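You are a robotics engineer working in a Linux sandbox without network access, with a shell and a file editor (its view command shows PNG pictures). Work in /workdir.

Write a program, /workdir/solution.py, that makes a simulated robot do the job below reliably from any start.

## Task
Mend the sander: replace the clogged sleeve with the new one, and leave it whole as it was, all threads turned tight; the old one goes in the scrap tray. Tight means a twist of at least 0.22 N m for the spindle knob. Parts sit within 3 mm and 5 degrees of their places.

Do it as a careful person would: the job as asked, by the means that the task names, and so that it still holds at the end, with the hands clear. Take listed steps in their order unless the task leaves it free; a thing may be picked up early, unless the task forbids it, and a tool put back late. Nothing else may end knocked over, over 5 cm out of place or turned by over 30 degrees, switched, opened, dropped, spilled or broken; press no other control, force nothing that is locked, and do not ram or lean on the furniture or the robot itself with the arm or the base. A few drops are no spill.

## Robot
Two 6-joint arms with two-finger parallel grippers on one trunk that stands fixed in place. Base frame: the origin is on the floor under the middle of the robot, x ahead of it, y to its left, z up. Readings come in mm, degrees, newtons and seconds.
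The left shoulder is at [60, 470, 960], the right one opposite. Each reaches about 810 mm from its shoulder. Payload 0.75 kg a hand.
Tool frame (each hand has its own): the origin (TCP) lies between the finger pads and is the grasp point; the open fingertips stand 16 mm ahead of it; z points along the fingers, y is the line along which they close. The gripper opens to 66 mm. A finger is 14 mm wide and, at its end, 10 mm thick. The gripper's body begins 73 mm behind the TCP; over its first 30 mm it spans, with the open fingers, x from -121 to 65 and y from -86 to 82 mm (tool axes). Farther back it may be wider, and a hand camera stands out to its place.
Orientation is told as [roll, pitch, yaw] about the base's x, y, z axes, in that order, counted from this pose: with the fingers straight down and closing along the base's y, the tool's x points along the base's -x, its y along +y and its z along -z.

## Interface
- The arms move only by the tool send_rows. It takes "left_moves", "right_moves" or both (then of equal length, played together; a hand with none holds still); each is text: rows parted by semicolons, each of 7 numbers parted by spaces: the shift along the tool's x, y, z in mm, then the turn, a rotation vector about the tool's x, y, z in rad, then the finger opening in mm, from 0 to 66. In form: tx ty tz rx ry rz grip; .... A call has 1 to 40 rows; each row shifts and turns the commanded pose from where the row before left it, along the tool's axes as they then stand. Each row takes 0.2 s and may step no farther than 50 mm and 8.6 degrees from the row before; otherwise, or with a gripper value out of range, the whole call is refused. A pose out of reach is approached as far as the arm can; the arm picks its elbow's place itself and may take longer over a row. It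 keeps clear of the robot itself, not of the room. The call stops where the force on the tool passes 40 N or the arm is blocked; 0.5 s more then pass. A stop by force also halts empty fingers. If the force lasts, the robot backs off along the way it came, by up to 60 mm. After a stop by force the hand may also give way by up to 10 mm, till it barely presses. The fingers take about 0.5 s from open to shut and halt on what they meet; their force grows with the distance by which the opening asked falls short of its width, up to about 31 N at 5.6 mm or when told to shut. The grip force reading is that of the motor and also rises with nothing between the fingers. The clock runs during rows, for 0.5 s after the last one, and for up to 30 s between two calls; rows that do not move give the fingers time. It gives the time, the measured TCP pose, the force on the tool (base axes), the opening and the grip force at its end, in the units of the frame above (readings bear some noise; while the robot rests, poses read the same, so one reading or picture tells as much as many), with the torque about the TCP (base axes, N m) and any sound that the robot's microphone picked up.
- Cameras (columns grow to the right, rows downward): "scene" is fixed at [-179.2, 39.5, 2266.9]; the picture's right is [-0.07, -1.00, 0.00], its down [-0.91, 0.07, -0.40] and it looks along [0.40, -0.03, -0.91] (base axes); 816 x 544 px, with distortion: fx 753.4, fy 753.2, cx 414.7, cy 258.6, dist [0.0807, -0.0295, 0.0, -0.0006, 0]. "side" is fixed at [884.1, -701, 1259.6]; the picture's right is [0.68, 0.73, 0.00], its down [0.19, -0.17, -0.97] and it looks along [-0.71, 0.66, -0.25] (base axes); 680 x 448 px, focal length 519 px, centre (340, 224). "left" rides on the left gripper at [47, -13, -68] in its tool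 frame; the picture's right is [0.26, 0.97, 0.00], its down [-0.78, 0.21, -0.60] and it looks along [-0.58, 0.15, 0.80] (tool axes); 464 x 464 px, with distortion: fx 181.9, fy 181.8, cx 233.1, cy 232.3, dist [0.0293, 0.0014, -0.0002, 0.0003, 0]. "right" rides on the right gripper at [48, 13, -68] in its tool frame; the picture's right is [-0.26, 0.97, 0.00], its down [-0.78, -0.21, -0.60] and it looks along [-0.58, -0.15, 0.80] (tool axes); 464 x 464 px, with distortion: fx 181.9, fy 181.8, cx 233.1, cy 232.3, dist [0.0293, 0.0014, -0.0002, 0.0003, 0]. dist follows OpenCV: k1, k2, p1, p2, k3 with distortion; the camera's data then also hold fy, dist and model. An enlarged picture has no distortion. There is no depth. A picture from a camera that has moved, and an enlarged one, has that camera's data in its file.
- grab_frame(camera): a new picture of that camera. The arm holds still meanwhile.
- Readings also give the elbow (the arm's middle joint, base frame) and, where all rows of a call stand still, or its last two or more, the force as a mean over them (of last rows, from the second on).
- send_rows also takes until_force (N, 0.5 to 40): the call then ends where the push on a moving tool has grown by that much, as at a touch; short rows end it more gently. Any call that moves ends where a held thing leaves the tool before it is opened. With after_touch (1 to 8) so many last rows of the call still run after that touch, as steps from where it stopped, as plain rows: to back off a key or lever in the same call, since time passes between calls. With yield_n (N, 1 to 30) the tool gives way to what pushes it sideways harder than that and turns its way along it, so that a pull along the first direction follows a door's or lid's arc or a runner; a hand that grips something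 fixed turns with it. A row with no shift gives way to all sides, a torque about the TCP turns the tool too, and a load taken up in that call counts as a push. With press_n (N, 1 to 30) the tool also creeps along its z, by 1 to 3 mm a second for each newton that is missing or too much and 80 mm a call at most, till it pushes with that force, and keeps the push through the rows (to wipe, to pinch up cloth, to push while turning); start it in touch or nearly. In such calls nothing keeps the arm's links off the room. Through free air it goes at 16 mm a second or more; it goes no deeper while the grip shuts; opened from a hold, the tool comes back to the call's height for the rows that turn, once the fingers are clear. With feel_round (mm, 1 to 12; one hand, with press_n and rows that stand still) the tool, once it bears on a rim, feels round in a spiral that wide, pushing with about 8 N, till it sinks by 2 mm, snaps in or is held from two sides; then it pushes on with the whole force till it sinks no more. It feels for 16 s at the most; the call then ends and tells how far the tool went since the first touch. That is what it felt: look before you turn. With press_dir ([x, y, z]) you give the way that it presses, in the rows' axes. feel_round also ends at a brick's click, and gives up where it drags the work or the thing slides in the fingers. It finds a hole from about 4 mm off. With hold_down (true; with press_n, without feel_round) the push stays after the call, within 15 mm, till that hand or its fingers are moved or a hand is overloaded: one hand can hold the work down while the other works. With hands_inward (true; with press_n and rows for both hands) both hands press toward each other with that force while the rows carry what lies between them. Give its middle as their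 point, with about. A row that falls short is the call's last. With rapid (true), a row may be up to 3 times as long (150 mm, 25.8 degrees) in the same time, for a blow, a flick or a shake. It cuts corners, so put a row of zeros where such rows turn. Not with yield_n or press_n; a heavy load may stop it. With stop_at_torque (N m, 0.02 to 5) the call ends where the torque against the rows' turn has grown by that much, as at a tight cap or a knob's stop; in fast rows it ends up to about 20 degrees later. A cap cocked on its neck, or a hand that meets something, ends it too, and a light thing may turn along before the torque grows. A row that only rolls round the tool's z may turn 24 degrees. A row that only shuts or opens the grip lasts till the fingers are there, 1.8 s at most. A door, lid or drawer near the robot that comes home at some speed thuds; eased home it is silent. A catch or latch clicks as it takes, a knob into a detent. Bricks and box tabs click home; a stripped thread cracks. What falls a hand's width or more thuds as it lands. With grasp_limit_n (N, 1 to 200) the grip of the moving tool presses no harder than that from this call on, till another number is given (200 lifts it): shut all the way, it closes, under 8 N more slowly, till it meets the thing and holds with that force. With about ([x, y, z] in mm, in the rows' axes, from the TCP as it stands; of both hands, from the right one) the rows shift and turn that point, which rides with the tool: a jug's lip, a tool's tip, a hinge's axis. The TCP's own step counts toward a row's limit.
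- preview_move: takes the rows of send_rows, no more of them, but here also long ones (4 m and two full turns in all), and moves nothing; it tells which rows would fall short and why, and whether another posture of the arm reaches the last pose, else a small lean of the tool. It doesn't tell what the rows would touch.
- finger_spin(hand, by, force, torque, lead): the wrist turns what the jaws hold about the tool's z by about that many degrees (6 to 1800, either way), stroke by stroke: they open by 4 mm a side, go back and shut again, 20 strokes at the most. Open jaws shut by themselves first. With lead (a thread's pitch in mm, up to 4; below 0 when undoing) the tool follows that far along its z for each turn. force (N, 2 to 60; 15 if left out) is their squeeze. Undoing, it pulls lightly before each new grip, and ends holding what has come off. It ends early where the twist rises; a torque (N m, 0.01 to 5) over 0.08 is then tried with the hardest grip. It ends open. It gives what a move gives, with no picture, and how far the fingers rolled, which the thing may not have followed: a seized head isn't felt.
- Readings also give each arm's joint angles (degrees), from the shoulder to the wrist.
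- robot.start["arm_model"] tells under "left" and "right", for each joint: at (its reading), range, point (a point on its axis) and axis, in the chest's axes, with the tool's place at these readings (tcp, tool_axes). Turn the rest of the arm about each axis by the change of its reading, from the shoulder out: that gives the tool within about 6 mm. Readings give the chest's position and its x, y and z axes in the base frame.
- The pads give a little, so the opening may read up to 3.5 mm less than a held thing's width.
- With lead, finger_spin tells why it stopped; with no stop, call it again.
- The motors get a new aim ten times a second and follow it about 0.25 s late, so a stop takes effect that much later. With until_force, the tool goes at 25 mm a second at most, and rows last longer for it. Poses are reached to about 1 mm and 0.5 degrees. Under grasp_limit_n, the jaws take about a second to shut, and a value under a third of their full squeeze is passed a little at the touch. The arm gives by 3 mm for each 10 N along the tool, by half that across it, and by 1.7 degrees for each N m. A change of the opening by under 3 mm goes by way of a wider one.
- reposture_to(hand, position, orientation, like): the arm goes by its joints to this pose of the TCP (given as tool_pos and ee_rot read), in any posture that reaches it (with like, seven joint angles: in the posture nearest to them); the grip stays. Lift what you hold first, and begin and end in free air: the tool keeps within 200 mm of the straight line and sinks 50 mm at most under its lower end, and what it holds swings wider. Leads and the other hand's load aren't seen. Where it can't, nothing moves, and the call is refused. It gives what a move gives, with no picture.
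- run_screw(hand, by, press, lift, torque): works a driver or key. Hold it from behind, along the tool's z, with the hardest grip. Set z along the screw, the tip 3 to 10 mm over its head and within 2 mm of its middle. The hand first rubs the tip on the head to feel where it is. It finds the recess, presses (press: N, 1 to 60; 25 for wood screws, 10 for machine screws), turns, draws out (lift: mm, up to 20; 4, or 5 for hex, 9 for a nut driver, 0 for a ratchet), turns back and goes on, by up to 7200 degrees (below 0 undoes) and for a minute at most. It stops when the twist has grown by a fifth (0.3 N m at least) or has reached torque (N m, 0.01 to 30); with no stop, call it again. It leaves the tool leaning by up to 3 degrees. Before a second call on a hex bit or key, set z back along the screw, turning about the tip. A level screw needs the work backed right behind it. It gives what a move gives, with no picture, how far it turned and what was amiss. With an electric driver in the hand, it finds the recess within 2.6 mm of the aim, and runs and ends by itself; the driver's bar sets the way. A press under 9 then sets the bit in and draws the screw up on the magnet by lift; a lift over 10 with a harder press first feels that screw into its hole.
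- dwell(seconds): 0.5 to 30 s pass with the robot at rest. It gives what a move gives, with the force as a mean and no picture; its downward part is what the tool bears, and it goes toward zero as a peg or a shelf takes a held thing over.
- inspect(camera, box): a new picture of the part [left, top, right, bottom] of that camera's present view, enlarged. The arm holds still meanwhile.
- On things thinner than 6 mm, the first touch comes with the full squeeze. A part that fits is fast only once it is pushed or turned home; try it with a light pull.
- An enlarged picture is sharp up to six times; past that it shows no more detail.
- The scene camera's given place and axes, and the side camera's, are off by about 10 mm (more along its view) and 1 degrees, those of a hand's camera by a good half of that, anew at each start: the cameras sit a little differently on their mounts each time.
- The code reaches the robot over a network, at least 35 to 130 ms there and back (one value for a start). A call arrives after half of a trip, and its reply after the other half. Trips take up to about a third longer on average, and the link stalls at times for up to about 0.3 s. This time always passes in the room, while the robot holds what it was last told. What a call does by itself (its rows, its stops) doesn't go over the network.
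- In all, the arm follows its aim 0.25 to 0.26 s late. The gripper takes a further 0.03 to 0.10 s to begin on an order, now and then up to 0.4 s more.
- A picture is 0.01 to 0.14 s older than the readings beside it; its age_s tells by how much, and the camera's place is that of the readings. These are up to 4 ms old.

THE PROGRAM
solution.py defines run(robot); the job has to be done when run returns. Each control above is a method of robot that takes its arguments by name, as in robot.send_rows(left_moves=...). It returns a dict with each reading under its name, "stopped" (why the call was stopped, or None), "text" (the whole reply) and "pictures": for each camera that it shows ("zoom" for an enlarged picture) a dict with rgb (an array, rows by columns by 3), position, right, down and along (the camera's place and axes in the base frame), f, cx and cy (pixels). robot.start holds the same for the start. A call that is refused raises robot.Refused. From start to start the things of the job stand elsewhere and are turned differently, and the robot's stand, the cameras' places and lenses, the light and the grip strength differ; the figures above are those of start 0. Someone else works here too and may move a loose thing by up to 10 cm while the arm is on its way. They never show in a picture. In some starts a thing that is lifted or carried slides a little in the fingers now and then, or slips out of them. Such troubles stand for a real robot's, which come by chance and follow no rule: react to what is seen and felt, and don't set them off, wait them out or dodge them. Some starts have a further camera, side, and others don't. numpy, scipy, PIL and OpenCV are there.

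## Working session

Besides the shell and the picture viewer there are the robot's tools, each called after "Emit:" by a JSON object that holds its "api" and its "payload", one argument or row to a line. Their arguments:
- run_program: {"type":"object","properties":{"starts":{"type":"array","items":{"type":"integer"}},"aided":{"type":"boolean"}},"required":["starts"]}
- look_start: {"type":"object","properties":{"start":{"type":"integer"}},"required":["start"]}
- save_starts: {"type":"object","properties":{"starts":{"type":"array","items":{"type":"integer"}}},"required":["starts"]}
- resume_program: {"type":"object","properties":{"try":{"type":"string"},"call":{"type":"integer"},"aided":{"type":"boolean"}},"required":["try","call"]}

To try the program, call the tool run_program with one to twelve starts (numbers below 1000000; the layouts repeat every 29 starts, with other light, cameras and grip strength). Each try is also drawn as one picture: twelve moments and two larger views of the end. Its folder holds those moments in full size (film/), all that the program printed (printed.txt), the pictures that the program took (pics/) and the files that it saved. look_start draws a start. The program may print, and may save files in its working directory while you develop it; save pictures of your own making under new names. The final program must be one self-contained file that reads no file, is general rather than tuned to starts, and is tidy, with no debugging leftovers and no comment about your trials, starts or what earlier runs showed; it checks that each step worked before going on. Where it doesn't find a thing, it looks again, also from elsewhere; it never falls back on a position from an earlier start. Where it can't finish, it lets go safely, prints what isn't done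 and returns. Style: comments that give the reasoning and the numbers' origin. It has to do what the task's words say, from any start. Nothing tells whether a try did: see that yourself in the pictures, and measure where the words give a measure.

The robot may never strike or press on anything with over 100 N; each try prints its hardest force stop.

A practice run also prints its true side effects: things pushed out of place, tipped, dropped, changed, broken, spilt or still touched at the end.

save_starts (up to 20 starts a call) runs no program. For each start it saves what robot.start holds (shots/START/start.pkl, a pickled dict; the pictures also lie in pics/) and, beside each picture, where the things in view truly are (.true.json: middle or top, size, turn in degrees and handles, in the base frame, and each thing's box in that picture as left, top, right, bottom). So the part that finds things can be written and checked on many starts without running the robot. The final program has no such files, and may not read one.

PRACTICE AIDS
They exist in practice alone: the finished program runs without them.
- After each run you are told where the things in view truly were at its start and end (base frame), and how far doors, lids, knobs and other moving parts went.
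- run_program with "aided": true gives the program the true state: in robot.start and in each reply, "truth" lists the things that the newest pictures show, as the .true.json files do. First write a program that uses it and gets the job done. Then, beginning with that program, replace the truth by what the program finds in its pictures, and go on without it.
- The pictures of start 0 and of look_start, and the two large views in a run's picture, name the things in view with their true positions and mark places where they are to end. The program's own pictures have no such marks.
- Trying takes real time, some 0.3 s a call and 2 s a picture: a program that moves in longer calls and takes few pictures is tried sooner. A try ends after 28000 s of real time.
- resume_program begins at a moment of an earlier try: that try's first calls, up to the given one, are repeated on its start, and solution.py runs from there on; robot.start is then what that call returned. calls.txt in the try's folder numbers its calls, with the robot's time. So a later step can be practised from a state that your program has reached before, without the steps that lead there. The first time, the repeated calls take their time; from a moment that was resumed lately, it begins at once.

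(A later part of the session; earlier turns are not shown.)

```bash
cd /workdir && sed -n 1,380p src/d_job.py
```

```text
# ---------------------------------------------------------------- the job

SEAT = {SLEEVE: 0, WASHER: 77, COLLAR: 86, KNOB: 100}
ENTRY = {SLEEVE: DRUM_TOP, WASHER: STUD_TOP, COLLAR: STUD_TOP, KNOB: STUD_TOP}
SPOT = {SLEEVE: (-63, -63, 0), WASHER: (-63, 63, 0), COLLAR: (-72, -2, 0), KNOB: (6, 72, 0)}
WAIST = {SLEEVE: 51, WASHER: 4.5, COLLAR: 8, KNOB: 13}
SQUEEZE = {SLEEVE: 10, WASHER: 200, COLLAR: 200, KNOB: 200}
TOPPLE = {SLEEVE: 0, WASHER: 30, COLLAR: 40, KNOB: 68}
PITCH, THREAD, TWIST = 1.25, 7.4, 0.42
STIFFNESS = 0.7
CLEAR = STUD_TOP + 16
HOVER = 18
FLATTEST = 62
FINE, ROUGH = 6, 18
SPINDLE, TABLE, TRAY = "spindle", "table", "tray"


class Part:
    """A thing and where it was last seen; doubt is how many mm that may be off."""

    def __init__(self, name, shape, mounted=True):
        self.name, self.shape, self.mounted = name, shape, mounted
        self.pose = pose([0, 0, SEAT[shape]]) if mounted else None
        self.doubt, self.lost_at = FINE, None

    @property
    def place(self):
        return self.pose[:3, 3]

    @property
    def middle(self):
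        return apply(self.pose, UP * self.shape.height / 2)

    @property
    def heights(self):
        return apply(self.pose, self.shape.hull)[:, 2]

    @property
    def stands(self):
        return lean(self.pose) < 10

    @property
    def over_spindle(self):
        return norm(self.middle[:2]) < 30

    @property
    def opening(self):
        return min(WIDE, 2 * self.shape.radius + (16 if self.stands else 11))

    def corners(self, margin):
        return apply(self.pose, cage(self.shape.radius + margin, -margin, self.shape.height + margin))


class Job:
    def __init__(self, robot):
        self.left, self.right, self.scene = Arm(robot, "left"), Arm(robot, "right"), Camera(robot, "scene")
        self.old, self.new = Part("clogged sleeve", SLEEVE), Part("new sleeve", SLEEVE, False)
        self.washer, self.collar, self.knob = Part("washer", WASHER), Part("collar", COLLAR), Part("knob", KNOB)
        self.parts = [self.old, self.washer, self.collar, self.knob, self.new]
        self.tray = Part("scrap tray", SCRAP_TRAY, False)
        self.at_work, self.overview, self.twist = self.left, None, 0

    # ------------------------------------------------------------ looking

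    def stack(self):
        """The sander with all that is on its spindle, as pieces of one outline."""
        return [(SANDER, pose())] + [(KNOB_BULK, pose([0, 0, part.place[2]])) if part is self.knob else
                                     (part.shape, pose([0, 0, SEAT[part.shape]])) for part in self.parts if part.mounted]

    def things(self, spared):
        """The shapes and poses of the sander and of all else whose place is known."""
        for arm in (self.left, self.right):
            if arm.held:
                arm.held.pose = arm.tool @ arm.grasp
        return [(SANDER, pose())] * (SANDER not in spared) + [
            (part.shape, part.pose) for part in self.parts + [self.tray] if part not in spared and part.pose is not None]

    def blockers(self, camera, spared):
        """All that may stand in a camera's way, in its frame."""
        fingers = [(Fingers(arm.gap), arm.tool) for arm in (self.left, self.right)]
        return [(shape, inv(camera) @ at) for shape, at in self.things(spared + [self.tray]) + fingers]

    def sight(self, arm, view, closer=None, doubt=None):
        """Finds the hand's true pose from the sander. Doubt is how many degrees it may be off."""
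        spared = [SANDER] + [part for part in self.parts if part.mounted]
        outline, expected = Outline(view, self.stack(), self.blockers(arm.camera, spared)), inv(arm.camera)
        spread, fits = np.r_[4, 4, 4, rad([1] * 3)], []
        if doubt is None:
            fits.append(outline.fit(expected, spread, lattice(*[span(6, 1.5)] * 3, [0], [0], [0]), leads=2))
        if not fits or fits[0][1] < 0.8:
            fits.append(find_sander(outline, expected, doubt or 5))
        if max(fit[1] for fit in fits) < 0.65:  # a sleeve may hide the ring
            fits.append(outline.fit(expected, 3 * spread, lattice(*[span(18, 3)] * 3, [0], [0], rad(span(3, 3))), 3, 6))
        placed, share, count = best_of(fits)
        if share < 0.65 or count < 40:
            return False
        if closer:
            placed = outline.refine(placed, placed, spread, closer=closer)[0]
        arm.sighted(inv(arm.mount @ placed))
        return True

    def glance(self, arm, closer=None):
        """Checks the hand against the sander. From over 200 mm away that would be worse than the arm's model."""
        if norm(arm.tool[:2, 3]) < 200:
            self.sight(arm, arm.look(), closer)

    def locate(self, arm, view, part, expected, shifts, tilts=(0,), yaw=12):
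        """A part's pose near the expected one, or None. The search is about the part's top, which shows
        best; it tilts the part about the line between the fingers, the only way a held part can turn."""
        frame = expected @ upright([0, 0, part.shape.height], heading((inv(expected) @ arm.tool)[:3, 1]) - np.pi / 2)
        outline = Outline(view, [(part.shape, inv(frame) @ expected)], self.blockers(arm.camera, [part]))
        yaw = yaw if part.shape is KNOB else 0
        steps = lattice(*[span(far, 1.5) for far in shifts], [0], rad(tilts), rad(span(yaw, 6)))
        play = 1.5 if lean(expected) < 10 else 4
        spread = np.r_[np.maximum(shifts, 2), rad([play, max(play, *tilts), yaw + 0.01])]
        placed, share, count = outline.fit_closely(inv(arm.camera) @ frame, spread, steps)
        return arm.camera @ placed @ inv(frame) @ expected if share > 0.68 and count >= 20 else None

    def spot(self, arm, view, part):
        """Finds a part that rests near where it is thought to be."""
        expected = upright(part.place, yaw_of(part.pose)) if lean(part.pose) < 4 else part.pose
        for doubt in sorted({part.doubt, ROUGH}):
            found = self.locate(arm, view, part, expected, (doubt, doubt, doubt / 2 if part.stands else doubt), yaw=36)
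            if found is not None:
                part.pose, part.doubt = found, FINE
                return True
        return False

    def check_grasp(self, arm, view):
        """Finds how the held part now lies in the fingers, which it may have slid in."""
        part = arm.held
        for shifts, tilts in (((3, 1.5, 3), span(4, 2)), ((9, 3, 9), span(15, 3)), ((15, 0, part.shape.height / 3), span(28, 4))):
            found = self.locate(arm, view, part, arm.tool @ arm.grasp, shifts, tilts)
            if found is not None:
                part.pose, arm.grasp = found, inv(arm.tool) @ found
                return True
        return False

    def watch(self, arm, part):
        """Looks at the sander and, closer, at a part, and brings the poses of hand and part up to date."""
        if part is arm.held:
            if not arm.holds:
                raise Mishap("the %s has left the fingers" % part.name)
            part.pose = arm.tool @ arm.grasp
        close = arm.look(part.corners(part.doubt))
        self.glance(arm, close)
        if not (self.check_grasp(arm, close) if part is arm.held else self.spot(arm, close, part)):
            raise Mishap("the %s is not where it should be" % part.name)

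    def survey(self, eye):
        """Looks for the sander from afar. If it is new or has been moved, the arms must take their bearings
        anew, and what stands on the bench has other coordinates from now on."""
        view = eye.look()
        placed = survey_sander(Outline(view, self.stack()))
        if placed is None:
            return False
        sander = view.told @ placed
        overview = inv(sander) @ self.scene.lens.told
        if self.overview is not None:
            change = overview @ inv(self.overview)
            if norm(change[:2, 3]) < 20 and abs(yaw_of(change)) < rad(10):
                return True
            for part in self.parts + [self.tray]:
                if part.pose is not None and part.middle[2] < -20:
                    part.pose, part.doubt = upright([*change[:2, 3], 0], yaw_of(change)) @ part.pose, ROUGH
        self.overview = overview
        for arm in (self.left, self.right):
            arm.sander, arm.patch, arm.sightings = upright(sander[:3, 3], yaw_of(sander)), np.zeros(6), []
        return True

    def look_around(self):
        """Finds all that the job needs before anything is taken apart. If the arms hide the sander, they swing outward."""
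        for outward in (0, 20, 40):
            for arm in (self.left, self.right) if outward else ():
                arm.settle(arm.tool_at(REST + [rad(outward) * arm.side, 0, 0, 0, 0, 0]), (20, 20, 10))
            if any(self.survey(eye) for eye in (self.scene, self.left.eye, self.right.eye)):
                self.find_tray()
                self.search(self.right, self.new)
                return self.call_up(self.right)  # later on, the clogged sleeve will stand before the ring
        raise Trouble("the sander is nowhere to be seen")

    def take_bearings(self, arm):
        """Brings a hand near the sander for the first time, and lets it learn where it is."""
        towards = arm.towards([0, 0, 0])
        for back, height, tilt in ((90, 180, 18), (150, 190, 22), (120, 210, 28), (50, 175, 24)):
            back += max(0, norm(arm.shoulder[:2]) - 560)
            self.travel(arm, hand_pose(about_z(towards) @ [-back, 0, height], hand_axes(towards, tilt)), (8, 8, 3))
            view = arm.look()
            mount, share = find_fingers(view, arm.gap, arm.mount)
            if share > 0.6:
                arm.mount = mount
                if self.sight(arm, view, doubt=12):
                    return
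        raise Trouble("the %s camera does not find the sander" % arm.hand)

    def viewpoints(self, arm, around):
        """Cameras, with their poses, from which to look for something; arms move as the list goes on."""
        if arm.sightings and arm is self.at_work:
            self.glance(arm)
            yield arm.eye, arm.camera
        self.rest(self.at_work)
        if self.at_work.sightings:
            self.survey(self.scene)
        yield self.scene, self.overview
        for arm in (arm, self.right if arm is self.left else self.left):
            self.call_up(arm)
            for aside in rad([0, 40, -40]):
                towards = arm.towards(around) + aside
                views = [hand_pose(np.r_[around[:2], 150] - back * about_z(towards)[:, 0], hand_axes(towards, 15))
                         for back in (40, 90, 140, 190, 240)]
                self.travel(arm, min(views, key=arm.strain), (10, 10, 5))
                self.glance(arm)
                yield arm.eye, arm.camera

    def guesses(self, part, last, eye, camera):
        """Groups of poses that a lost part may have, each small enough for one enlarged picture:
        back on the spindle, at a patch of its colour and size, or on a tile near its last place."""
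        shape, tiles = part.shape, []
        if last is not None and norm(last[:2]) < 100:
            slid = [upright(UP * z, rad(yaw)) for z in np.arange(SEAT[shape], ENTRY[shape] + 1, 3.5)
                    for yaw in range(0, 72 if shape is KNOB else 1, 18)]
            # A sleeve can also hang on the stud, leaning over the drum's edge.
            cocked = [pose(UP * 104, about_z(rad(towards)) @ about_y(rad(tilt))) @ pose([0.7 * tilt, 0, -32])
                      for tilt in (8, 17, 26) for towards in range(0, 360, 20) if shape is SLEEVE]
            yield slid + cocked
        if shape in COLOUR:
            wide = eye.look()
            patches = [wide.on_plane(camera, blob, BENCH + 35)[:, :2] for blob in wide.blobs(COLOUR[shape])]
            places = [patch.mean(0) for patch in patches if 0.8 < np.ptp(patch, axis=0).max() / shape.radius < 5]
            places = [place for place in places if 100 * (shape is SLEEVE) < norm(place) < 600]  # not the red ring
            tiles += (places if last is None else sorted(places, key=lambda place: norm(place - last[:2])))[:6]
        if last is not None:
            tiles += list(last[:2] + sorted(lattice(*[span(6 * CELL if eye is self.scene else 3 * CELL, 3 * CELL)] * 2), key=norm))
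        for tile in tiles:
            cells = [(*cell, z) for cell in tile + lattice(*[span(CELL, CELL)] * 2) for z in (0, BENCH)
                     if (abs(cell).max() < Table.HALF + 15 if z == 0 else abs(cell).max() > Table.HALF - 20)]
            yield [shifted(rest, cell) for cell in cells for rest in shape.rests]

    def search(self, arm, part):
        """Looks for a part whose place is not known, or no longer is."""
        if part.pose is not None and (part.doubt == FINE or part.lost_at is None):
            part.lost_at = part.middle
        known, last = part.pose, part.lost_at
        part.pose, part.mounted = None, False
        try:
            for eye, camera in self.viewpoints(arm, arm.shoulder / 3 if last is None else last):
                blockers = self.blockers(camera, [])
                for guesses in self.guesses(part, last, eye, camera):
                    middles = np.array([apply(inv(camera) @ guess, UP * part.shape.height / 2) for guess in guesses])
                    if not eye.lens.sees(middles, [], 0).any():
                        continue
                    reach = CELL / 2 + norm([part.shape.radius, part.shape.height / 2])
                    view = eye.look(np.vstack([middles + [x, y, 0] for x, y in lattice(*[(-reach, reach)] * 2)]))
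                    for found in scan(view, camera, part.shape, blockers, guesses):
                        if self.plausible(part, found, view, camera):
                            known, part.doubt = found, ROUGH
                            return
        finally:
            part.pose = known
        raise Trouble("the %s is nowhere to be seen" % part.name)

    def plausible(self, part, found, view, camera):
        """A find must not lie in another part, and where a sleeve's waist shows, it must be red only if new."""
        middle = apply(found, UP * part.shape.height / 2)
        for other in self.parts:
            if other.pose is not None and norm(other.middle - middle) < (45 if other.shape is part.shape else 10):
                return False
        if part.shape is not SLEEVE:
            return True
        eye = apply(inv(found), camera[:3, 3])
        a, z = lattice(heading(eye) + rad(span(30, 10)), [25, 35, 45]).T
        waist = view.pixels(apply(inv(camera) @ found, rows(SLEEVE.radius * np.cos(a), SLEEVE.radius * np.sin(a), z)))
        if not view.inside(waist).all() or norm(eye[:2]) < SLEEVE.radius + 0.1 * abs(eye[2]):
            return True
        return (sample(view.shows(RED), waist).mean() > 0.35) == (part is self.new)

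    def find_tray(self):
        for eye, camera in self.viewpoints(self.right, self.right.shoulder / 2):
            self.tray.pose = find_tray(eye.look(), camera)
            if self.tray.pose is not None:
                return
        raise Trouble("the scrap tray is nowhere to be seen")

    # ------------------------------------------------------------ planning

    def room(self, points, spared=(), tips=0):
        """How near these points come to each known thing. The first `tips` may be near table and bench."""
        upper = points[tips:]
        table = np.hypot(norm(np.maximum(abs(upper[:, :2]) - Table.HALF, 0), axis=1), np.maximum(upper[:, 2], 0)).min()
        return np.array([table, upper[:, 2].min() - BENCH] + [shape.distance(apply(inv(at), points)) for shape, at in self.things(spared)])

    def awkwardness(self, arm, part, tool, place):
        """The cost of holding a part with its foot at a place, the tool in this pose, and of lifting it from there."""
        on_spindle = norm(place[:2]) < 30
        cost = arm.strain(tool) + arm.strain(shifted(tool, UP * (CLEAR - place[2] if on_spindle else 50)))
        if cost >= IMPOSSIBLE or on_spindle and part.stands:
            return cost
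        points = apply(tool, hand_points(part.opening))
        room = self.room(points, [part], 32 if place[2] > -20 else 0)
        room[1] = points[32:, 2].min() - BENCH
        # Nothing is known of what stands on the bench behind the sander, so the hand had better keep out.
        ahead = arm.sander[0, :3]
        behind = max((points[points[:, 2] < CLEAR] @ ahead).max(initial=0) - max(place @ ahead + 40, 140), 0)
        return cost + (np.maximum(20 - room, 0) ** 2).sum() / 9 + (behind / 25) ** 2 + IMPOSSIBLE * (room.min() < 1.5)

    def grips(self, part, tilt):
        """Tool poses all round a part, tilted from its axis by so many degrees. The fingertips pass its waist
        by 7 mm, as far as what it lies on lets them. The star is taken across its flats. A lying collar may
        have rolled up against something, so it can also be taken near either end, or by its faces."""
        waist, floor = WAIST[part.shape], part.heights.min()
        ways = [(waist, part.pose[:3, :3] @ hand_axes(towards, tilt)) for towards in rad(np.arange(0, 360, 36 if part.shape is KNOB else 10))]
        if part.shape is COLLAR and lean(part.pose) > 80:
            ways = [(along, axes) for _, axes in ways for along in (2, 7, 12)]
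            ways += [(7, hand_axes(heading(part.pose[:3, 2]) + rad(aside), tilt)) for aside in (-90, 90)]
        for along, axes in ways:
            if abs(axes[2, 1]) < np.sin(rad(26)) and -axes[2, 2] > np.cos(rad(FLATTEST + 2)):
                middle, up = apply(part.pose, UP * along), upward(axes)
                tip, lowest = middle + 7 * axes[:, 2], floor + 1 + 6 * abs(axes[2, 0]) + part.opening / 2 * abs(axes[2, 1])
                if lowest < middle[2] + 2.5:
                    yield hand_pose(tip + up * max(0, lowest - tip[2]) / up[2], axes)

    def grip_cost(self, arm, part, tool):
        """Besides sparing the arm, a good grip is level, across the part's axis and near its waist."""
        foot, along = np.r_[part.middle[:2], part.heights.min()], apply(inv(part.pose) @ tool, TIP - 7 * UP)[2]
        return (self.awkwardness(arm, part, tool, foot) + (tool[2, 1] / 0.2) ** 2
                + 200 * abs(tool[:3, 1] @ part.pose[:3, 2]) + abs(along - WAIST[part.shape]) * (not part.stands))

    def stances(self, part, grasp, destination):
        """The directions of a part that may point up where it is put down, each with a cost. A fallen part
        is stood up, on either end if it is round. The hand need only turn it so far that it topples
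        onto that end by itself. Failing that, a part is first moved as it lies."""
        back = -grasp[2, :3]
        for axis in (UP,) if part.shape is KNOB else (UP, -UP):
            angle = deg(np.arccos(back @ axis))
            for tilt in {min(angle, FLATTEST - 12), min(angle, FLATTEST + 0.1)}:
                if abs(grasp[1, 2]) < 0.5 and angle - tilt <= (0 if part.stands else TOPPLE[part.shape]):
                    yield turn(unit(np.cross(back, axis)) * rad(tilt)) @ back, ((tilt - 20) / 10) ** 2 + (angle - tilt) / 2
        if not part.stands:
            yield part.pose[2, :3], 0 if destination[2] < -20 else 400

    def carry_pose(self, footing, place, towards):
        """The tool's pose that stands a part, so held, at a place, the hand heading as told."""
        return upright(place, towards + np.pi / 2 - heading(inv(footing)[:3, 1])) @ inv(footing)

    def best_heading(self, arm, part, footing, place):
        """The least cost of holding a part at a place, and the heading that has it."""
        return min((self.awkwardness(arm, part, self.carry_pose(footing, place, towards), place), towards)
                   for towards in arm.towards(place) + rad(np.arange(0, 360, 10)))

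    def plan(self, arm, part, destination):
        """The best grip: its cost, the part's pose in the tool frame, and the part's direction that is to point
        up. The tilt must suit the destination too; steep grips are the surest, leaning ones reach the farthest."""
        plans, tilts = [(IMPOSSIBLE, None, None)], np.arange(20, 161, 6)
        for tilt in tilts if part.stands else np.r_[tilts, -tilts]:
            grips = [(self.grip_cost(arm, part, grip), grip) for grip in self.grips(part, tilt)]
            cost, grip = min(grips, key=lambda grip: grip[0], default=(IMPOSSIBLE, None))
            if cost < IMPOSSIBLE:
                grasp = inv(grip) @ part.pose
                for up, extra in self.stances(part, grasp, destination):
                    later = self.best_heading(arm, part, grasp @ part.shape.footing(up), destination)[0]
                    plans.append((cost + extra + later, grasp, up))
        return min(plans, key=lambda plan: plan[0])

    # ------------------------------------------------------------ moving about

    def travel(self, arm, goal, within=(3, 4, 2)):
        """Goes up, across and down, no higher than it takes to pass everything by a margin.
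        The farther the arm swings, the more its sag changes on the way, so the margin grows with the distance."""
        start, body = arm.tool, hand_points(arm.opening or arm.gap)
        if arm.held:
            body = np.vstack([body, apply(arm.grasp, arm.held.shape.hull)])
        if (arm.miss(goal)[[0, 2]] > [12, 8]).any():
            lows = [apply(end, body)[:, 2].min() for end in (start, goal)]
            shares = np.linspace(0, 1, int(arm.miss(goal) @ [1 / 12, 0, 1 / 8]) + 4)
            margin = 14 + min(arm.miss(goal)[0] / 15, 26)
            for height in np.arange(min(*lows, CLEAR), CLEAR + 90, 8):
                first, last = [arm.reachable(shifted(end, UP * max(0, height - low))) for end, low in zip((start, goal), lows)]
                if all(self.room(apply(tool, body), [arm.held]).min() > margin for tool in arm.way(first, last, shares)):
```

```bash
cd /workdir && sed -n 381,746p src/d_job.py
```

```text
                    break
            if first[2, 3] > start[2, 3] + 3:
                arm.settle(first, (6, 4, 4))
            arm.settle(last, (6, 6, 4))
        if not arm.settle(goal, within) and (arm.miss(arm.reachable(goal)) > [15, 15, 8]).any():
            raise Mishap("the %s arm does not get where it is sent" % arm.hand)

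    def rest(self, arm):
        if abs(arm.joints - REST).max() > rad(10):
            self.travel(arm, arm.tool_at(REST), (20, 20, 10))

    def call_up(self, arm):
        """Makes an arm ready for work at the sander; there is room there for one only."""
        self.rest(self.right if arm is self.left else self.left)
        self.at_work = arm
        if not arm.sightings:
            self.take_bearings(arm)

    def rise(self, arm, start, by, up=UP):
        """Up from a pose, in stretches short enough to make up for the joints' drift."""
        for _ in range(int(by / 15) + 8):
            done = (arm.tool - start)[:3, 3] @ up
            if done > by - 4:
                return
            arm.move(shifted(start, up * min(by, done + (10 if done < 8 else 22))), pace=8)
            if arm.force[2] < -20:
                break
        raise Mishap("the %s arm cannot lift" % arm.hand)

    def lower(self, arm, height, towards, over=None, stride=4.0, push=7):
        """Lowers the held part, over a place or else as the spindle guides it, to a height or till it is
        borne with `push` newtons, which are then taken off again. Gives the height reached."""
        free, lag = min(arm.force[2], 3), 0
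        while arm.force[2] - free < push and lag < 15 + push / STIFFNESS and arm.carried[2] > height + 0.7:
            before = arm.carried
            by = min(stride, before[2] - height + 1)
            aside = before[:2] + 0.4 * (arm.force - np.clip(arm.force, -2.5, 2.5))[:2] if over is None else over[:2]
            arm.move(self.carry_pose(arm.footing, [*aside, before[2] - by], towards))
            lag = max(0, lag + by - (before - arm.carried)[2])
        reached, load = arm.carried[2], arm.force[2] - free
        if load > 5:
            arm.move(shifted(arm.tool, UP * min(lag, (load - 2) / STIFFNESS)))
        return reached

    # ------------------------------------------------------------ picking and placing

    def headroom(self, part, tool):
        """How far the fingertips must rise from this pose to be over the part."""
        return max(part.heights.max() - apply(tool, TIP)[2], 0) / upward(tool)[2]

    def pick(self, arm, part, destination):
        for height, within in ((22, (3, 4, 2)), (12, (5, 10, 3))):
            cost, grasp, up = self.plan(arm, part, destination)
            if cost >= IMPOSSIBLE:
                raise Mishap("the %s cannot be reached" % part.name)
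            goal = part.pose @ inv(grasp)
            back, above = upward(goal), self.headroom(part, goal)
            self.travel(arm, shifted(goal, back * (above + height)), within)
            if height > 12:
                if abs(arm.opening - part.opening) > 3:
                    arm.grip(part.opening)
                self.watch(arm, part)
        arm.settle(shifted(goal, back * (above + 4)), (1.5, 3, 1.5))
        self.watch(arm, part)
        goal = part.pose @ inv(grasp)
        arm.settle(shifted(goal, back * 4), (1.5, 2.5, 1.5))
        arm.settle(goal, (1.2, 4 if part.shape is SLEEVE else 1.3, 1.5))
        arm.grip(0, SQUEEZE[part.shape])
        if not -5 < arm.gap - part.shape.width(grasp) < 1.5:
            raise Mishap("the fingers did not close on the %s" % part.name)
        arm.hold(part, inv(arm.tool) @ part.pose, up)
        self.rise(arm, arm.tool, CLEAR - part.heights.min() if part.over_spindle else HOVER + 2)
        self.watch(arm, part)

    def release(self, arm):
        """Lets go, centres the fingers again, since they spring aside when freed, and draws them off."""
        part, start = arm.held, arm.tool
        part.pose = start @ arm.grasp
        if part.shape is not KNOB and abs(part.pose[2, 2]) > 0.7:  # it comes to stand on its lower end
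            part.pose = upright([*part.middle[:2], part.heights.min()])
        arm.grip(part.opening)
        arm.held = arm.grasp = None
        arm.settle(shifted(start, UP * 2), (2.5, 8, 3), tries=3)
        self.rise(arm, start, self.headroom(part, start) + 20, upward(start))

    def hover(self, arm, place, height):
        """Brings the held part over a place and checks the grasp. Gives the hand's heading."""
        cost, towards = self.best_heading(arm, arm.held, arm.footing, place)
        self.travel(arm, self.carry_pose(arm.footing, place + UP * height, towards))
        self.watch(arm, arm.held)
        return towards

    def put_down(self, arm, place, doubt):
        """Stands the held part on a surface whose height is known to within doubt."""
        part = arm.held
        towards = self.hover(arm, place, doubt + HOVER)
        arm.settle(self.carry_pose(arm.footing, place + UP * (doubt + 6), towards), (2, 3, 1.5))
        for push, slack in ((7, 1.5), (12, 6)):
            if self.lower(arm, place[2] - doubt, towards, place, push=push) < place[2] + doubt + slack:
                self.release(arm)
                return self.watch(arm, part)
        raise Mishap("the %s found no footing" % part.name)

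    def scrap(self, arm):
        """Far from the sander the arm may be centimetres off, and someone may have moved the tray,
        so the hand's own camera has the last word on where its middle is."""
        tray = self.tray
        for _ in range(4):
            self.hover(arm, tray.place, TRAY_HEIGHT + 30)
            tray.pose = fit_tray(arm.look(), arm.camera, self.blockers(arm.camera, []), tray.place)
            if tray.pose is None:
                break
            if norm((tray.place - arm.carried)[:2]) < 15:
                return self.put_down(arm, tray.place, 16)
        raise Mishap("the scrap tray is not under the hand")

    def feel_in(self, arm, entry, towards):
        """Steers the held part's bore onto the spindle. Where it lands on the end instead, it is slid
        about with a light push: first to where the pictures put the middle, then in a spiral round that."""
        free = min(arm.force[2], 3)
        for k in range(24):
            height, load = arm.carried[2], arm.force[2] - free
            if height < entry - 3.5:
                return True
            if k % 4 == 3:
                self.watch(arm, arm.held)
            aside = about_z(1.1 * k) @ [np.clip((k - 9) / 8, 0, 1.5), 0, 0]
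            arm.move(self.carry_pose(arm.footing, aside + UP * (arm.carried[2] - np.clip((6 - load) / 1.5, -3, 2.5)), towards))
        return False

    def thread_on(self, arm):
        """Lowers the held part over the stud or the drum, down to its seat."""
        part = arm.held
        entry, seat = ENTRY[part.shape], SEAT[part.shape] + (THREAD if part.shape is KNOB else 0)
        towards = self.best_heading(arm, part, arm.footing, UP * seat)[1]
        self.travel(arm, self.carry_pose(arm.footing, CLEAR * UP, towards))
        for height, within in ((entry + 11, (1.5, 3, 1)), (entry + 5, (0.8, 2, 1))):
            self.watch(arm, part)
            arm.settle(self.carry_pose(arm.footing, height * UP, towards), within, arm.footing[:3, 3])
        self.watch(arm, part)
        if not self.feel_in(arm, entry, towards):
            raise Mishap("the %s does not go on" % part.name)
        for push in (7, 11, 15):
            self.lower(arm, seat, towards, stride=8 if part.shape is SLEEVE else 5, push=push)
            self.watch(arm, part)
            if part.place[2] < seat + 1.5:
                self.release(arm)
                part.pose = upright([0, 0, seat], yaw_of(part.pose))
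                return self.watch(arm, part)
        raise Mishap("the %s does not go down" % part.name)

    def whereabouts(self, part):
        """Which of the three kinds of place the part is at, if any."""
        if part is self.at_work.held or part.pose is None:
            return None
        if part.stands and norm(part.place[:2]) < 3 and part.place[2] < SEAT[part.shape] + 2.5 + THREAD * (part.shape is KNOB):
            return SPINDLE
        if self.tray.pose is not None and part.heights.min() < BENCH + 24:
            if abs(apply(inv(self.tray.pose), part.middle)[:2]).max() < TRAY_WIDTH / 2 - 15:
                return TRAY
        return TABLE if part.stands and norm(part.place - SPOT[part.shape]) < 12 else None

    def next_stop(self, arm, part, goal):
        """The left arm serves the spindle and the right one the tray; all else goes by way of the table.
        The right arm reaches only the sleeves' spot there, which is free while a small part is under way."""
        if arm is self.right:
            return self.tray.place if goal is TRAY else np.array(SPOT[SLEEVE], float)
        return UP * SEAT[part.shape] if goal is SPINDLE and part.stands else np.array(SPOT[part.shape], float)

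    def fetch(self, part, goal):
        """Picks a part up, with the arm on its side of the bench or the one that serves its goal, if that can."""
        if part is self.knob and part.mounted:
            self.unscrew()
        right_first = part.middle[1] < 0 if part.middle[2] < -20 else goal is TRAY and not part.over_spindle
        for arm in (self.right, self.left) if right_first else (self.left, self.right):
            destination = self.next_stop(arm, part, goal)
            if self.plan(arm, part, destination)[0] < IMPOSSIBLE:
                self.call_up(arm)
                return self.pick(arm, part, destination)
        raise Mishap("neither arm can take the %s" % part.name)

    def carry(self, part, goal):
        """Takes a part one leg of its way."""
        if goal is TRAY and self.tray.pose is None:
            self.find_tray()
        if part is not self.at_work.held:
            self.fetch(part, goal)
        arm = self.at_work
        destination, usual = self.next_stop(arm, part, goal), arm.up[2] > 0.99 and arm.footing[0, 2] < -0.15
        if destination[2] < -20:
            self.scrap(arm)
        elif norm(destination[:2]) > 0:
            self.put_down(arm, destination, 1 if usual else 8)
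        elif usual and self.best_heading(arm, part, arm.footing, destination)[0] < IMPOSSIBLE:
            self.thread_on(arm)
        else:
            self.put_down(arm, np.array(SPOT[part.shape], float), 8)

    def let_go(self, arm):
        """Sets the held part down by touch alone: down the spindle if it is on it, else on the table."""
        part = arm.held
        part.pose = arm.tool @ arm.grasp
        if part.over_spindle and part.place[2] < ENTRY[part.shape] - 3:
            self.lower(arm, SEAT[part.shape], heading(arm.tool[:3, 1]) - np.pi / 2)
        else:
            place = self.next_stop(arm, part, TABLE)
            towards = self.best_heading(arm, part, arm.footing, place)[1]
            self.rise(arm, arm.tool, 40)
            self.travel(arm, self.carry_pose(arm.footing, place + 40 * UP, towards))
            self.lower(arm, -10, towards, place)
        self.release(arm)

    def draw_back(self, arm):
        """Lets go of what is held, and takes the hand up to where it is clear of everything."""
        if arm.held:
            self.let_go(arm)
        elif arm.opening == 0 and arm.gap > 1.5:
            arm.grip(arm.gap + 18)
        self.rise(arm, arm.tool, np.clip(CLEAR + 20 - apply(arm.tool, TIP)[2], 10, 110), upward(arm.tool))
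        arm.grip(WIDE)

    def recover(self, part):
        """After a mishap: draws back, and finds out whether the part is still held or where it is."""
        arm = self.at_work
        if arm.held:
            arm.grip(0, SQUEEZE[part.shape])
            part.pose = arm.tool @ arm.grasp
            if not arm.holds:
                arm.held = arm.grasp = None
            elif not part.over_spindle or part.place[2] > ENTRY[part.shape] - 3:
                self.rise(arm, arm.tool, 20)
                if self.check_grasp(arm, arm.look(part.corners(20))):
                    return
        self.draw_back(arm)
        self.search(arm, part)

    def persist(self, part, act, done):
        """Repeats an act on a part till it is seen to be done, taking stock after each mishap."""
        upset = False
        for _ in range(10):
            try:
                if upset:
                    self.recover(part)
                upset, part.mounted = False, self.whereabouts(part) is SPINDLE
                if done():
                    return
                act()
            except Mishap as mishap:
                print("Trying again:", mishap)
                upset = True
        raise Trouble("too many mishaps with the %s" % part.name)

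    def bring(self, part, goal):
        self.persist(part, lambda: self.carry(part, goal), lambda: self.whereabouts(part) is goal)

    # ------------------------------------------------------------ the knob

    def knob_pose(self, roll):
        """The tool over the knob, as upright as the arm reaches, with the TCP in the star's middle."""
        arm, place = self.left, UP * (self.knob.place[2] + 12)
        return arm.reachable(pose(place, hand_axes(arm.towards(place), 0))) @ upright([0, 0, 0], rad(roll))

    def reach_for_knob(self):
        arm, knob = self.left, self.knob
        self.call_up(arm)
        towards = arm.towards([0, 0, 0])
        self.travel(arm, hand_pose(UP * (knob.place[2] + 42), hand_axes(towards, 18)))
        arm.grip(56)
        self.watch(arm, knob)
        arm.settle(hand_pose(UP * (knob.place[2] + 18), hand_axes(towards, 12)), (2, 3, 2))
        self.watch(arm, knob)
        arm.settle(self.knob_pose(0), (1.5, 3, 1.5))
        self.watch(arm, knob)

    def take_knob(self, roll):
        """Rolls the open hand to about this angle, so that the fingers meet the star's least width, and grips."""
        arm = self.left
        roll += (deg(arm.towards([0, 0, 0]) - yaw_of(self.knob.pose)) - roll + 18) % 36 - 18
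        arm.roll(deg(arm.joints_for(self.knob_pose(roll))[5] - arm.joints[5]))
        for across in (1.5, 2.5):  # a grip off the middle would drag the sander round with each stroke
            arm.settle(self.knob_pose(roll), (across, 3, 2), np.zeros(3), 4)
        arm.grip(0, SQUEEZE[KNOB])
        if not 33 < arm.gap < 41:
            raise Mishap("the fingers did not close on the knob")

    def stroke(self, degrees, **options):
        turned = self.left.roll(degrees, **options)
        self.knob.pose = upright(self.knob.place + UP * -PITCH * turned / 360, yaw_of(self.knob.pose) - rad(turned))

    def turn_knob(self, degrees, **options):
        """One stroke. Near the thread's end the hand bears down with 3 to 4 N, so that the thread takes, and so
        that a loose knob stays on the stud. If it rises with the hand all the same, the fingers must not open."""
        arm, knob, loose = self.left, self.knob, SEAT[KNOB] + THREAD
        self.take_knob(-degrees / 2)
        grasp = inv(arm.tool) @ knob.pose
        if knob.place[2] > loose - 1.5:
            arm.move(shifted(arm.tool, -5 * UP))
        self.stroke(degrees, **options)
        if (arm.tool @ grasp)[2, 3] > loose + 2.5:
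            arm.hold(knob, grasp)
            raise Mishap("the knob has come away with the hand")

    def free_knob(self):
        """Opens the fingers and measures the knob's height over its seat."""
        self.left.grip(54)
        self.watch(self.left, self.knob)
        return self.knob.place[2] - SEAT[KNOB]

    def leave_knob(self):
        arm = self.left
        arm.roll(-deg(arm.joints[5]))
        arm.settle(hand_pose(UP * (self.knob.place[2] + 36), hand_axes(arm.towards([0, 0, 0]), 18)))

    def unscrew(self):
        """Turns the knob back till a stroke no longer raises it by its full 1 mm: it then lies loose on the stud."""
        self.reach_for_knob()
        height = self.knob.place[2] - SEAT[KNOB]
        for _ in range(16):
            self.turn_knob(-288)
            before, height = height, self.free_knob()
            if height - before < 0.8 and height > THREAD - 0.3:
                return self.leave_knob()
        raise Trouble("the knob does not come loose")

    def wrench(self, drag):
        """Turns the seated knob on in small steps. Gives the twist reached, less the wrist's own drag."""
        arm = self.left
        for _ in range(30):
            self.stroke(2)
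            if -arm.twist - drag > TWIST or arm.joints[5] > rad(168):
                break
        return -arm.twist - drag

    def screw_down(self):
        arm = self.left
        self.bring(self.knob, SPINDLE)
        self.reach_for_knob()
        height, drags, twist = self.knob.place[2] - SEAT[KNOB], [0.05], 0
        for _ in range(16):
            self.turn_knob(280, stride=18 if height > 1.8 else 6, stop_at_torque=0.25 if height > 1.8 else 0.15)
            if arm.stopped:
                twist = self.wrench(np.median(drags))
            else:
                drags.append(-arm.twist)
            height = self.free_knob()
            if twist > TWIST:
                break
        self.leave_knob()
        if twist < TWIST or height > 1.2:
            raise Trouble("the knob stands %.1f mm over its seat with a twist of %.2f N m" % (height, twist))
        self.twist = twist

    def tighten(self):
        self.persist(self.knob, self.screw_down, lambda: self.twist >= TWIST)

    def withdraw(self):
        """Ends with empty hands, both back at rest."""
        arm = self.at_work
        for _ in range(3):
            try:
                if arm.sightings and abs(arm.joints - REST).max() > rad(10):
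                    self.draw_back(arm)
                return self.rest(arm)
            except Mishap as mishap:
                print("While withdrawing:", mishap)
        print("Not done: taking the %s hand clear" % arm.hand)
```

```bash
cd /workdir && sed -n 240,295p src/b_vision.py; cat src/z_dev.py src/x3.py src/m1.py build.py ed.py
```

```text
    def shows(self, colour):
        """1 where the picture has this colour, else 0. Differences are taken as shares of the brightness.
        Green leads blue by 0.2 in brass, unless it glints, and by 0.1 in wood, which is so told from brass and red."""
        r, g, b = np.moveaxis(cv2.GaussianBlur(self.rgb, (0, 0), 0.8), 2, 0)
        total = r + g + b + 30
        return {RED: r - np.maximum(g, b) - abs(g - b) > 0.10 * total,
                GREEN: g - np.maximum(r, b) > 0.025 * total,
                BRASS: (g - b > 0.15 * total) | (g > 240) & (g - b > 25),
                BLACK: (total < 0.68 * np.percentile(total, 75)) & (abs(r - b) < 0.1 * total)}[colour].astype(np.float32)

    def blobs(self, colour):
        """The outlines of the patches of one colour, the largest first."""
        mask = cv2.morphologyEx(self.shows(colour).astype(np.uint8), cv2.MORPH_OPEN, np.ones((3, 3), np.uint8))
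        # The outlines of holes run the other way round, so their signed area is positive.
        found = [c for c in cv2.findContours(mask, cv2.RETR_LIST, cv2.CHAIN_APPROX_NONE)[0] if cv2.contourArea(c, True) < -20]
        return [c[:, 0].astype(np.float32) for c in sorted(found, key=cv2.contourArea, reverse=True)]

    def stands_out(self, colour, points):
        """Whether the silhouette of these points has the colour, and its surroundings have not."""
        corners = cv2.convexHull(self.pixels(points).astype(np.float32))[:, 0]
        rim = np.linspace(corners, np.roll(corners, 1, 0), 3).reshape(-1, 2)
        middle = (corners.min(0) + corners.max(0)) / 2
        inner, outer = [sample(self.shows(colour), middle + k * (rim - middle)).mean() for k in (0.6, 1.3)]
        return inner > 0.45 and outer < 0.5 * inner

    def on_plane(self, camera, pixels, height):
        """Where the rays of these pixels meet a level plane, the camera having this pose."""
        way = self.rays(pixels) @ camera[:3, :3].T
        return camera[:3, 3] + way * (height - camera[2, 3]) / np.minimum(way[..., 2:], -0.05)

    def field(self):
        """The direction of the edge at each pixel (as cosine and sine of twice its angle), near 1 in
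        length for any clear edge, so that a faint one counts as much as a strong one."""
        if self.cached_field is None:
            image = cv2.GaussianBlur(self.tone, (0, 0), 0.8)
            gx, gy = cv2.Sobel(image, -1, 1, 0) / 8, cv2.Sobel(image, -1, 0, 1) / 8
            xx, yy, xy = [cv2.GaussianBlur(g.mean(2), (0, 0), 0.8) for g in (gx * gx, gy * gy, gx * gy)]
            self.cached_field = cv2.GaussianBlur(np.dstack([xx - yy, 2 * xy]) / (xx + yy + 3)[..., None], (0, 0), 1.3)
        return self.cached_field

    def find_edges(self, at, normals, reach, image=None):
        """Along each normal, the offset and strength of the best edge within reach. With an image of
        one channel, only edges that rise along the normal count."""
        offsets = np.arange(-reach - 3, reach + 3.01, 0.5)
        line = at[:, None] + offsets[:, None] * normals[:, None]
        beside = (normals[:, ::-1] * [1, -1])[:, None]
        profile = sum(sample(self.tone if image is None else image, line + k * beside) for k in (-1.5, 0, 1.5)) / 3
        slope = 2 * gaussian_filter1d(profile, 1.4, axis=1, order=1)
        slope = (np.sqrt((slope ** 2).mean(2)) if image is None else slope)[:, 4:-4]
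        offsets = offsets[5:-5]
        before, here, after = slope[:, :-2], slope[:, 1:-1], slope[:, 2:]
        merit = np.where((here >= before) & (here > after), np.sqrt(np.maximum(here, 0)), 0)
        best = (merit * np.exp(-0.5 * (offsets / reach) ** 2)).argmax(1)
        a, b, c, found = [x[np.arange(len(best)), best] for x in (before, here, after, merit)]
        return offsets[best] + 0.25 * (a - c) / np.minimum(a - 2 * b + c, -1e-6) * (found > 0), found ** 2


# ================================================================ development hooks
import pickle, time as _time, sys as _sys, traceback as _tb, base64 as _b64
np.set_printoptions(suppress=True, linewidth=200, precision=2)
_F = open("trace.txt", "w"); _FITS = []; _ST = dict(calls=0, time=0, truth={}, depth=0)
def T(*a): _F.write(" ".join(map(str, ("%5.1f #%d" % (_ST["time"], _ST["calls"]), "  " * _ST["depth"], *a))) + "\n"); _F.flush()
def f1(v, n=1): return "[" + ",".join("%.*f" % (n, x) for x in np.ravel(v)) + "]"
class Spy:
    def __init__(s, r):
        s.r = r; s.start = r.start; s.Refused = r.Refused; s.note(r.start)
    def note(s, got):
        _ST["time"] = got.get("time", _ST["time"])
        if "left_finger_gap" in got: _ST["gap"] = {h: got[h + "_finger_gap"] for h in ("left", "right")}
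        for t in got.get("truth") or []:
            o = _ST["truth"].get(t["name"]); _ST["truth"][t["name"]] = t
            if o and t["name"] in ("spindle sander", "scrap tray", "hand brush", "new sleeve"):
                d = np.array(t["centre"]) - o["centre"]
                if norm(d) > 2.5 and (t["name"] != "new sleeve" or max(t["centre"][2], o["centre"][2]) < 927): T("MOVED", t["name"], f1(d, 0), t["yaw"] - o["yaw"])
    def __getattr__(s, n):
        def call(**k):
            if n == "send_rows" and _ST.get("drop") is not None:
                key = [x for x in k if x.endswith("_moves")][0]; R = [r.split() for r in k[key].split(";")]
                if float(R[0][6]) == 0 and any(float(x) for r in R for x in r[:6]):
                    if _ST["drop"] < len(R):
                        gap = _ST["gap"][key[:-6]]; R = R[:_ST["drop"] + 1]; R[-1][6] = "%.1f" % min(66, gap + 8); R += [["0"] * 6 + R[-1][6:]] * 2
                        k[key] = ";".join(" ".join(r) for r in R[:40]); T("INJECT"); _ST["drop"] = None
                        got = dict(s.r.send_rows(**k)); got["stopped"] = "injected drop"; _ST["calls"] += 1; s.note(got); return got
                    else: _ST["drop"] -= len(R)
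            got = getattr(s.r, n)(**k); _ST["calls"] += 1; s.note(got)
            if got.get("stopped"): T("STOP", got["stopped"][:150])
            return got
        return call
_vi = View.__init__
def _v(s, pic): _vi(s, pic); s.pic = pic
View.__init__ = _v
def _rec(name):
    f = getattr(Outline, name)
    def g(s, *a, **k):
        out = f(s, *a, **k)
        _FITS.append(dict(call=_ST["calls"], pic=s.view.pic, pieces=[(getattr(h, "name", None) or h.gap, p) for h, p in s.pieces], blockers=[(getattr(h, "name", None) or h.gap, p) for h, p in s.blockers], expected=a[0], out=out))
        d = step_of(inv(a[0]) @ out[0]); _ST["fit"] = "%.2f/%d d%s%s" % (out[1], out[2], f1(d[:3]), f1(deg(d[3:])))
        return out
    setattr(Outline, name, g)
_rec("fit")
def _tr(name):
    t = _ST["truth"].get({"washer": "drum washer", "collar": "spacer collar", "knob": "spindle knob"}.get(name, name)); s = _ST["truth"].get("spindle sander")
    if not t or not s: return ""
    W = pose([*s["centre"][:2], 966], about_z(rad(s["yaw"] + 90))); p = apply(inv(W), t["centre"]); p[2] = (t["foot_top_z"][0] - 966) if t["tilt"] < 2 else p[2] - t["size"][2] / 2
    return "TRUE%s y%d t%s" % (f1(p, 0), (t["yaw"] - s["yaw"] - 90) % 72, t["tilt"])
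def _pp(p): return "%s %s y%d l%.1f %s" % (p.name, f1(p.place), deg(yaw_of(p.pose)) % 72, lean(p.pose), _tr(p.name))
def _as(a): return "tip%s gap %.1f/%.0f F%s tw%.2f q%s" % (f1(apply(a.tool, TIP)), a.gap, getattr(a, "gf", 0), f1(a.force, 0), a.twist, f1(deg(a.joints), 0))
def _wrap(cls, name, after=None, before=False):
    if not hasattr(cls, name): return
    f = getattr(cls, name)
    def g(s, *a, **k):
        if before: T(name.upper(), *[x.name for x in a if isinstance(x, Part)], *[x.hand for x in a if isinstance(x, Arm)])
        c0 = _ST["calls"]; _ST["depth"] += before; _ST["fit"] = ""
        try: out = f(s, *a, **k)
        finally: _ST["depth"] -= before
        if after: T(name, after(s, out, _ST["calls"] - c0, *a))
        return out
    setattr(cls, name, g)
_wrap(Job, "sight", lambda s, o, n, arm, *a: "%s %s patch%s" % (o, _ST["fit"], f1(arm.patch[:3])))
_wrap(Job, "spot", lambda s, o, n, arm, v, p, *a: "%s %s %s" % (o, _ST["fit"], _pp(p)))
_wrap(Job, "check_grasp", lambda s, o, n, arm, *a: "%s %s %s" % (o, _ST["fit"], _pp(arm.held)))
_wrap(Arm, "settle", lambda s, o, n, g, w=0, p=TIP, *a: "%s n=%d %s %s" % (o, n, f1(s.miss(g, p)), _as(s)))
_wrap(Arm, "grip", lambda s, o, n, *a: _as(s))
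_wrap(Job, "stroke", lambda s, o, n, *a: _as(s.left))
_wrap(Job, "lower", lambda s, o, n, arm, *a: "n=%d %.1f at%s %s" % (n, o, f1(arm.carried), _as(arm)))
_wrap(Job, "feel_in", lambda s, o, n, arm, *a: "%s n=%d at%s %s" % (o, n, f1(arm.carried), _as(arm)))
_wrap(Job, "search", lambda s, o, n, arm, p: "n=%d %s" % (n, _pp(p)))
_wrap(Job, "find_tray", lambda s, o, n: "n=%d %s" % (n, f1(s.tray.place)))
_wrap(Job, "plan", lambda s, o, n, arm, p, *a: "%s cost %.1f" % (arm.hand, o[0]) + ("" if o[1] is None else " q%s local %.0f up%s" % (f1(deg(arm.joints_for(p.pose @ inv(o[1]))), 0), deg(np.arctan2(-o[1][0, 2], -o[1][2, 2])), f1(o[2], 2))))
_sc = scan; _SCANS = []
def scan(v, c, sh, b, g):
    n = len(_FITS); o = _sc(v, c, sh, b, g); best = max([f["out"] for f in _FITS[n:]] + [(pose(), 0, 0)], key=lambda f: f[1] ** 2 * f[2] ** .5); del _FITS[n:]
    _SCANS.append(dict(call=_ST["calls"], pic=v.pic, camera=c, shape=sh.name, blockers=[(getattr(h, "name", None) or h.gap, p) for h, p in b], guesses=g, truth=dict(_ST["truth"])))
    T("scan", len(g), f1(np.mean([x[:3, 3] for x in g], 0), 0), "%.2f/%d" % best[1:], f1((c @ best[0])[:3, 3], 0), "l%.0f" % lean(c @ best[0]), len(o)); return o
_RING = []
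_fo = Arm.follow
def _f2(s, path, **k):
    try: return _fo(s, path, **k)
    finally: _RING.append("#%d n%d want%s aim%s q%s F%s" % (_ST["calls"], len(path), f1(deg(path[-1])), f1(deg(s.aim)), f1(deg(s.joints)), f1(s.force, 0))); del _RING[:-9]
Arm.follow = _f2
_mv = Arm.move
def _m2(s, goal, **k):
    d = s.miss(goal)[0]; _mv(s, goal, **k)
    if d > 60: T("LONG", s.hand, "%.0f" % d, f1(apply(s.tool, TIP) - apply(s.reachable(goal), TIP), 0), "to", f1(apply(goal, TIP), 0))
Arm.move = _m2
_se = Arm.settle
def _s2(s, *a, **k):
    ok = False
    try: ok = _se(s, *a, **k); return ok
    finally:
        if not ok and "tries" not in k and len(a) < 4: [T("   move", x) for x in _RING]
Arm.settle = _s2
_ft = fit_tray
def fit_tray(v, c, b, a):
    o = _ft(v, c, b, a); T("fit_tray", f1(a), None if o is None else f1(o[:3, 3]), _tr("scrap tray")); return o
_mi = Trouble.__init__
def _m(s, *a): _mi(s, *a); T("!!!", type(s).__name__, *a)
Trouble.__init__ = _m
_ar = Arm.read
def _r(s, reply): _ar(s, reply); s.gf = reply[s.hand + "_grip_force"]
Arm.read = _r
_wrap(Job, "rise", lambda s, o, n, arm, *a: "n=%d %s" % (n, _as(arm)))
_wrap(Job, "take_bearings", lambda s, o, n, arm, *a: "mount%s zero%s" % (f1(arm.mount[:3, 3]), f1(deg(arm.zero))))
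for _n in "pick put_down thread_on unscrew tighten recover let_go withdraw".split(): _wrap(Job, _n, None, True)
import io as _io
_SHAPES = dict(SCRAP_TRAY=SCRAP_TRAY, SLEEVE=SLEEVE, WASHER=WASHER, COLLAR=COLLAR, KNOB=KNOB, Job=Job, Arm=Arm, Part=Part, Camera=Camera, View=View)
class _P(pickle.Pickler):
    def persistent_id(s, o):
        if isinstance(o, Spy): return "robot"
        if isinstance(o, np.ndarray) and o.size > 5000: return "none"
        return next((k for k, v in _SHAPES.items() if v is o), None)
_CK = {}
def checkpoint(job, name):
    b = _io.BytesIO(); _P(b).dump(job); _CK[name] = (_ST["calls"], b.getvalue()); T("CHECKPOINT", name, "zero", f1(deg(job.left.zero)), f1(deg(job.right.zero)))
def restore(robot, blob):
    class U(pickle.Unpickler):
        def persistent_load(s, k): return robot if k == "robot" else _SHAPES.get(k)
    return U(_io.BytesIO(_b64.b64decode(blob))).load()
def finish():
    for f in _FITS + _SCANS:
        if "rgb" in f["pic"] and "png" not in f["pic"]: f["pic"]["png"] = cv2.imencode(".png", f["pic"]["rgb"])[1]
    for f in _FITS + _SCANS: f["pic"].pop("rgb", None)
    pickle.dump(_SCANS, open("scans.pkl", "wb"))
    pickle.dump(_FITS, open("fits.pkl", "wb")); pickle.dump(_CK, open("ck.pkl", "wb"))
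RESUME = None
_run = run
_hold = Arm.hold; _RNG = []
def _h(s, part, *a):
    _hold(s, part, *a); _ST["drop"] = None
    if _RNG[0].random() < ODDS[part.shape] and len(a) > 1 and _ST.setdefault("n_" + part.name, 0) < 2: _ST["drop"] = int(_RNG[0].integers(7, 26)); _ST["n_" + part.name] += 1
Arm.hold = _h
_rel = Job.release
def _rl(s, arm): _ST["drop"] = None; return _rel(s, arm)
Job.release = _rl
ODDS = {COLLAR: 0.9, KNOB: 0.3, SLEEVE: 0.15, WASHER: 0.15}
print = lambda *a, _p=print: (T("PRINT", *a), None if str(a[0]).startswith("Trying") else _p(str(a[0])[:90]))
def run(robot):
    _RNG.append(np.random.default_rng(int(robot.start["pictures"]["scene"]["rgb"].sum())))
    try: _run(Spy(robot))
    except Exception as e: T(_tb.format_exc()); print("CRASH", repr(e))
    finish()
_run = run
def run(robot):
    try: _run(Spy(robot))
    except Exception as e: T(_tb.format_exc()); print("CRASH", repr(e))
    finish()
import sys,pickle,base64,glob
# build.py main [run checkpoint]
src=''.join(open(f).read() for f in sorted(glob.glob('src/[a-e]_*.py')))
if sys.argv[1]!='final':
    src+=open('src/z_dev.py').read()
    if len(sys.argv)>2:
        run=glob.glob('runs/'+sys.argv[2]+'*')[0];c,b=pickle.load(open(run+'/ck.pkl','rb'))[sys.argv[3]];src+='RESUME=%r\n'%((sys.argv[3],c,base64.b64encode(b).decode()),);print('resume',run,'call',c)
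    src+=open(f'src/{sys.argv[1]}.py').read()
open('solution.py','w').write(src);compile(src,'s','exec')
def sub(f,a,b):
    f={'a':'src/a_geom.py','b':'src/b_vision.py','c':'src/c_arm.py','d':'src/d_job.py','e':'src/e_run.py','z':'src/z_dev.py'}.get(f,f)
    s=open(f).read(); assert s.count(a)==1,(f,a,s.count(a)); open(f,'w').write(s.replace(a,b))
def between(f,a,b,new):
    f={'a':'src/a_geom.py','b':'src/b_vision.py','c':'src/c_arm.py','d':'src/d_job.py','e':'src/e_run.py','z':'src/z_dev.py'}.get(f,f)
    s=open(f).read(); assert s.count(a)==1,(f,a,s.count(a)); i=s.index(a); j=len(s) if b is None else s.index(b,i); open(f,'w').write(s[:i]+new+s[j:])
```

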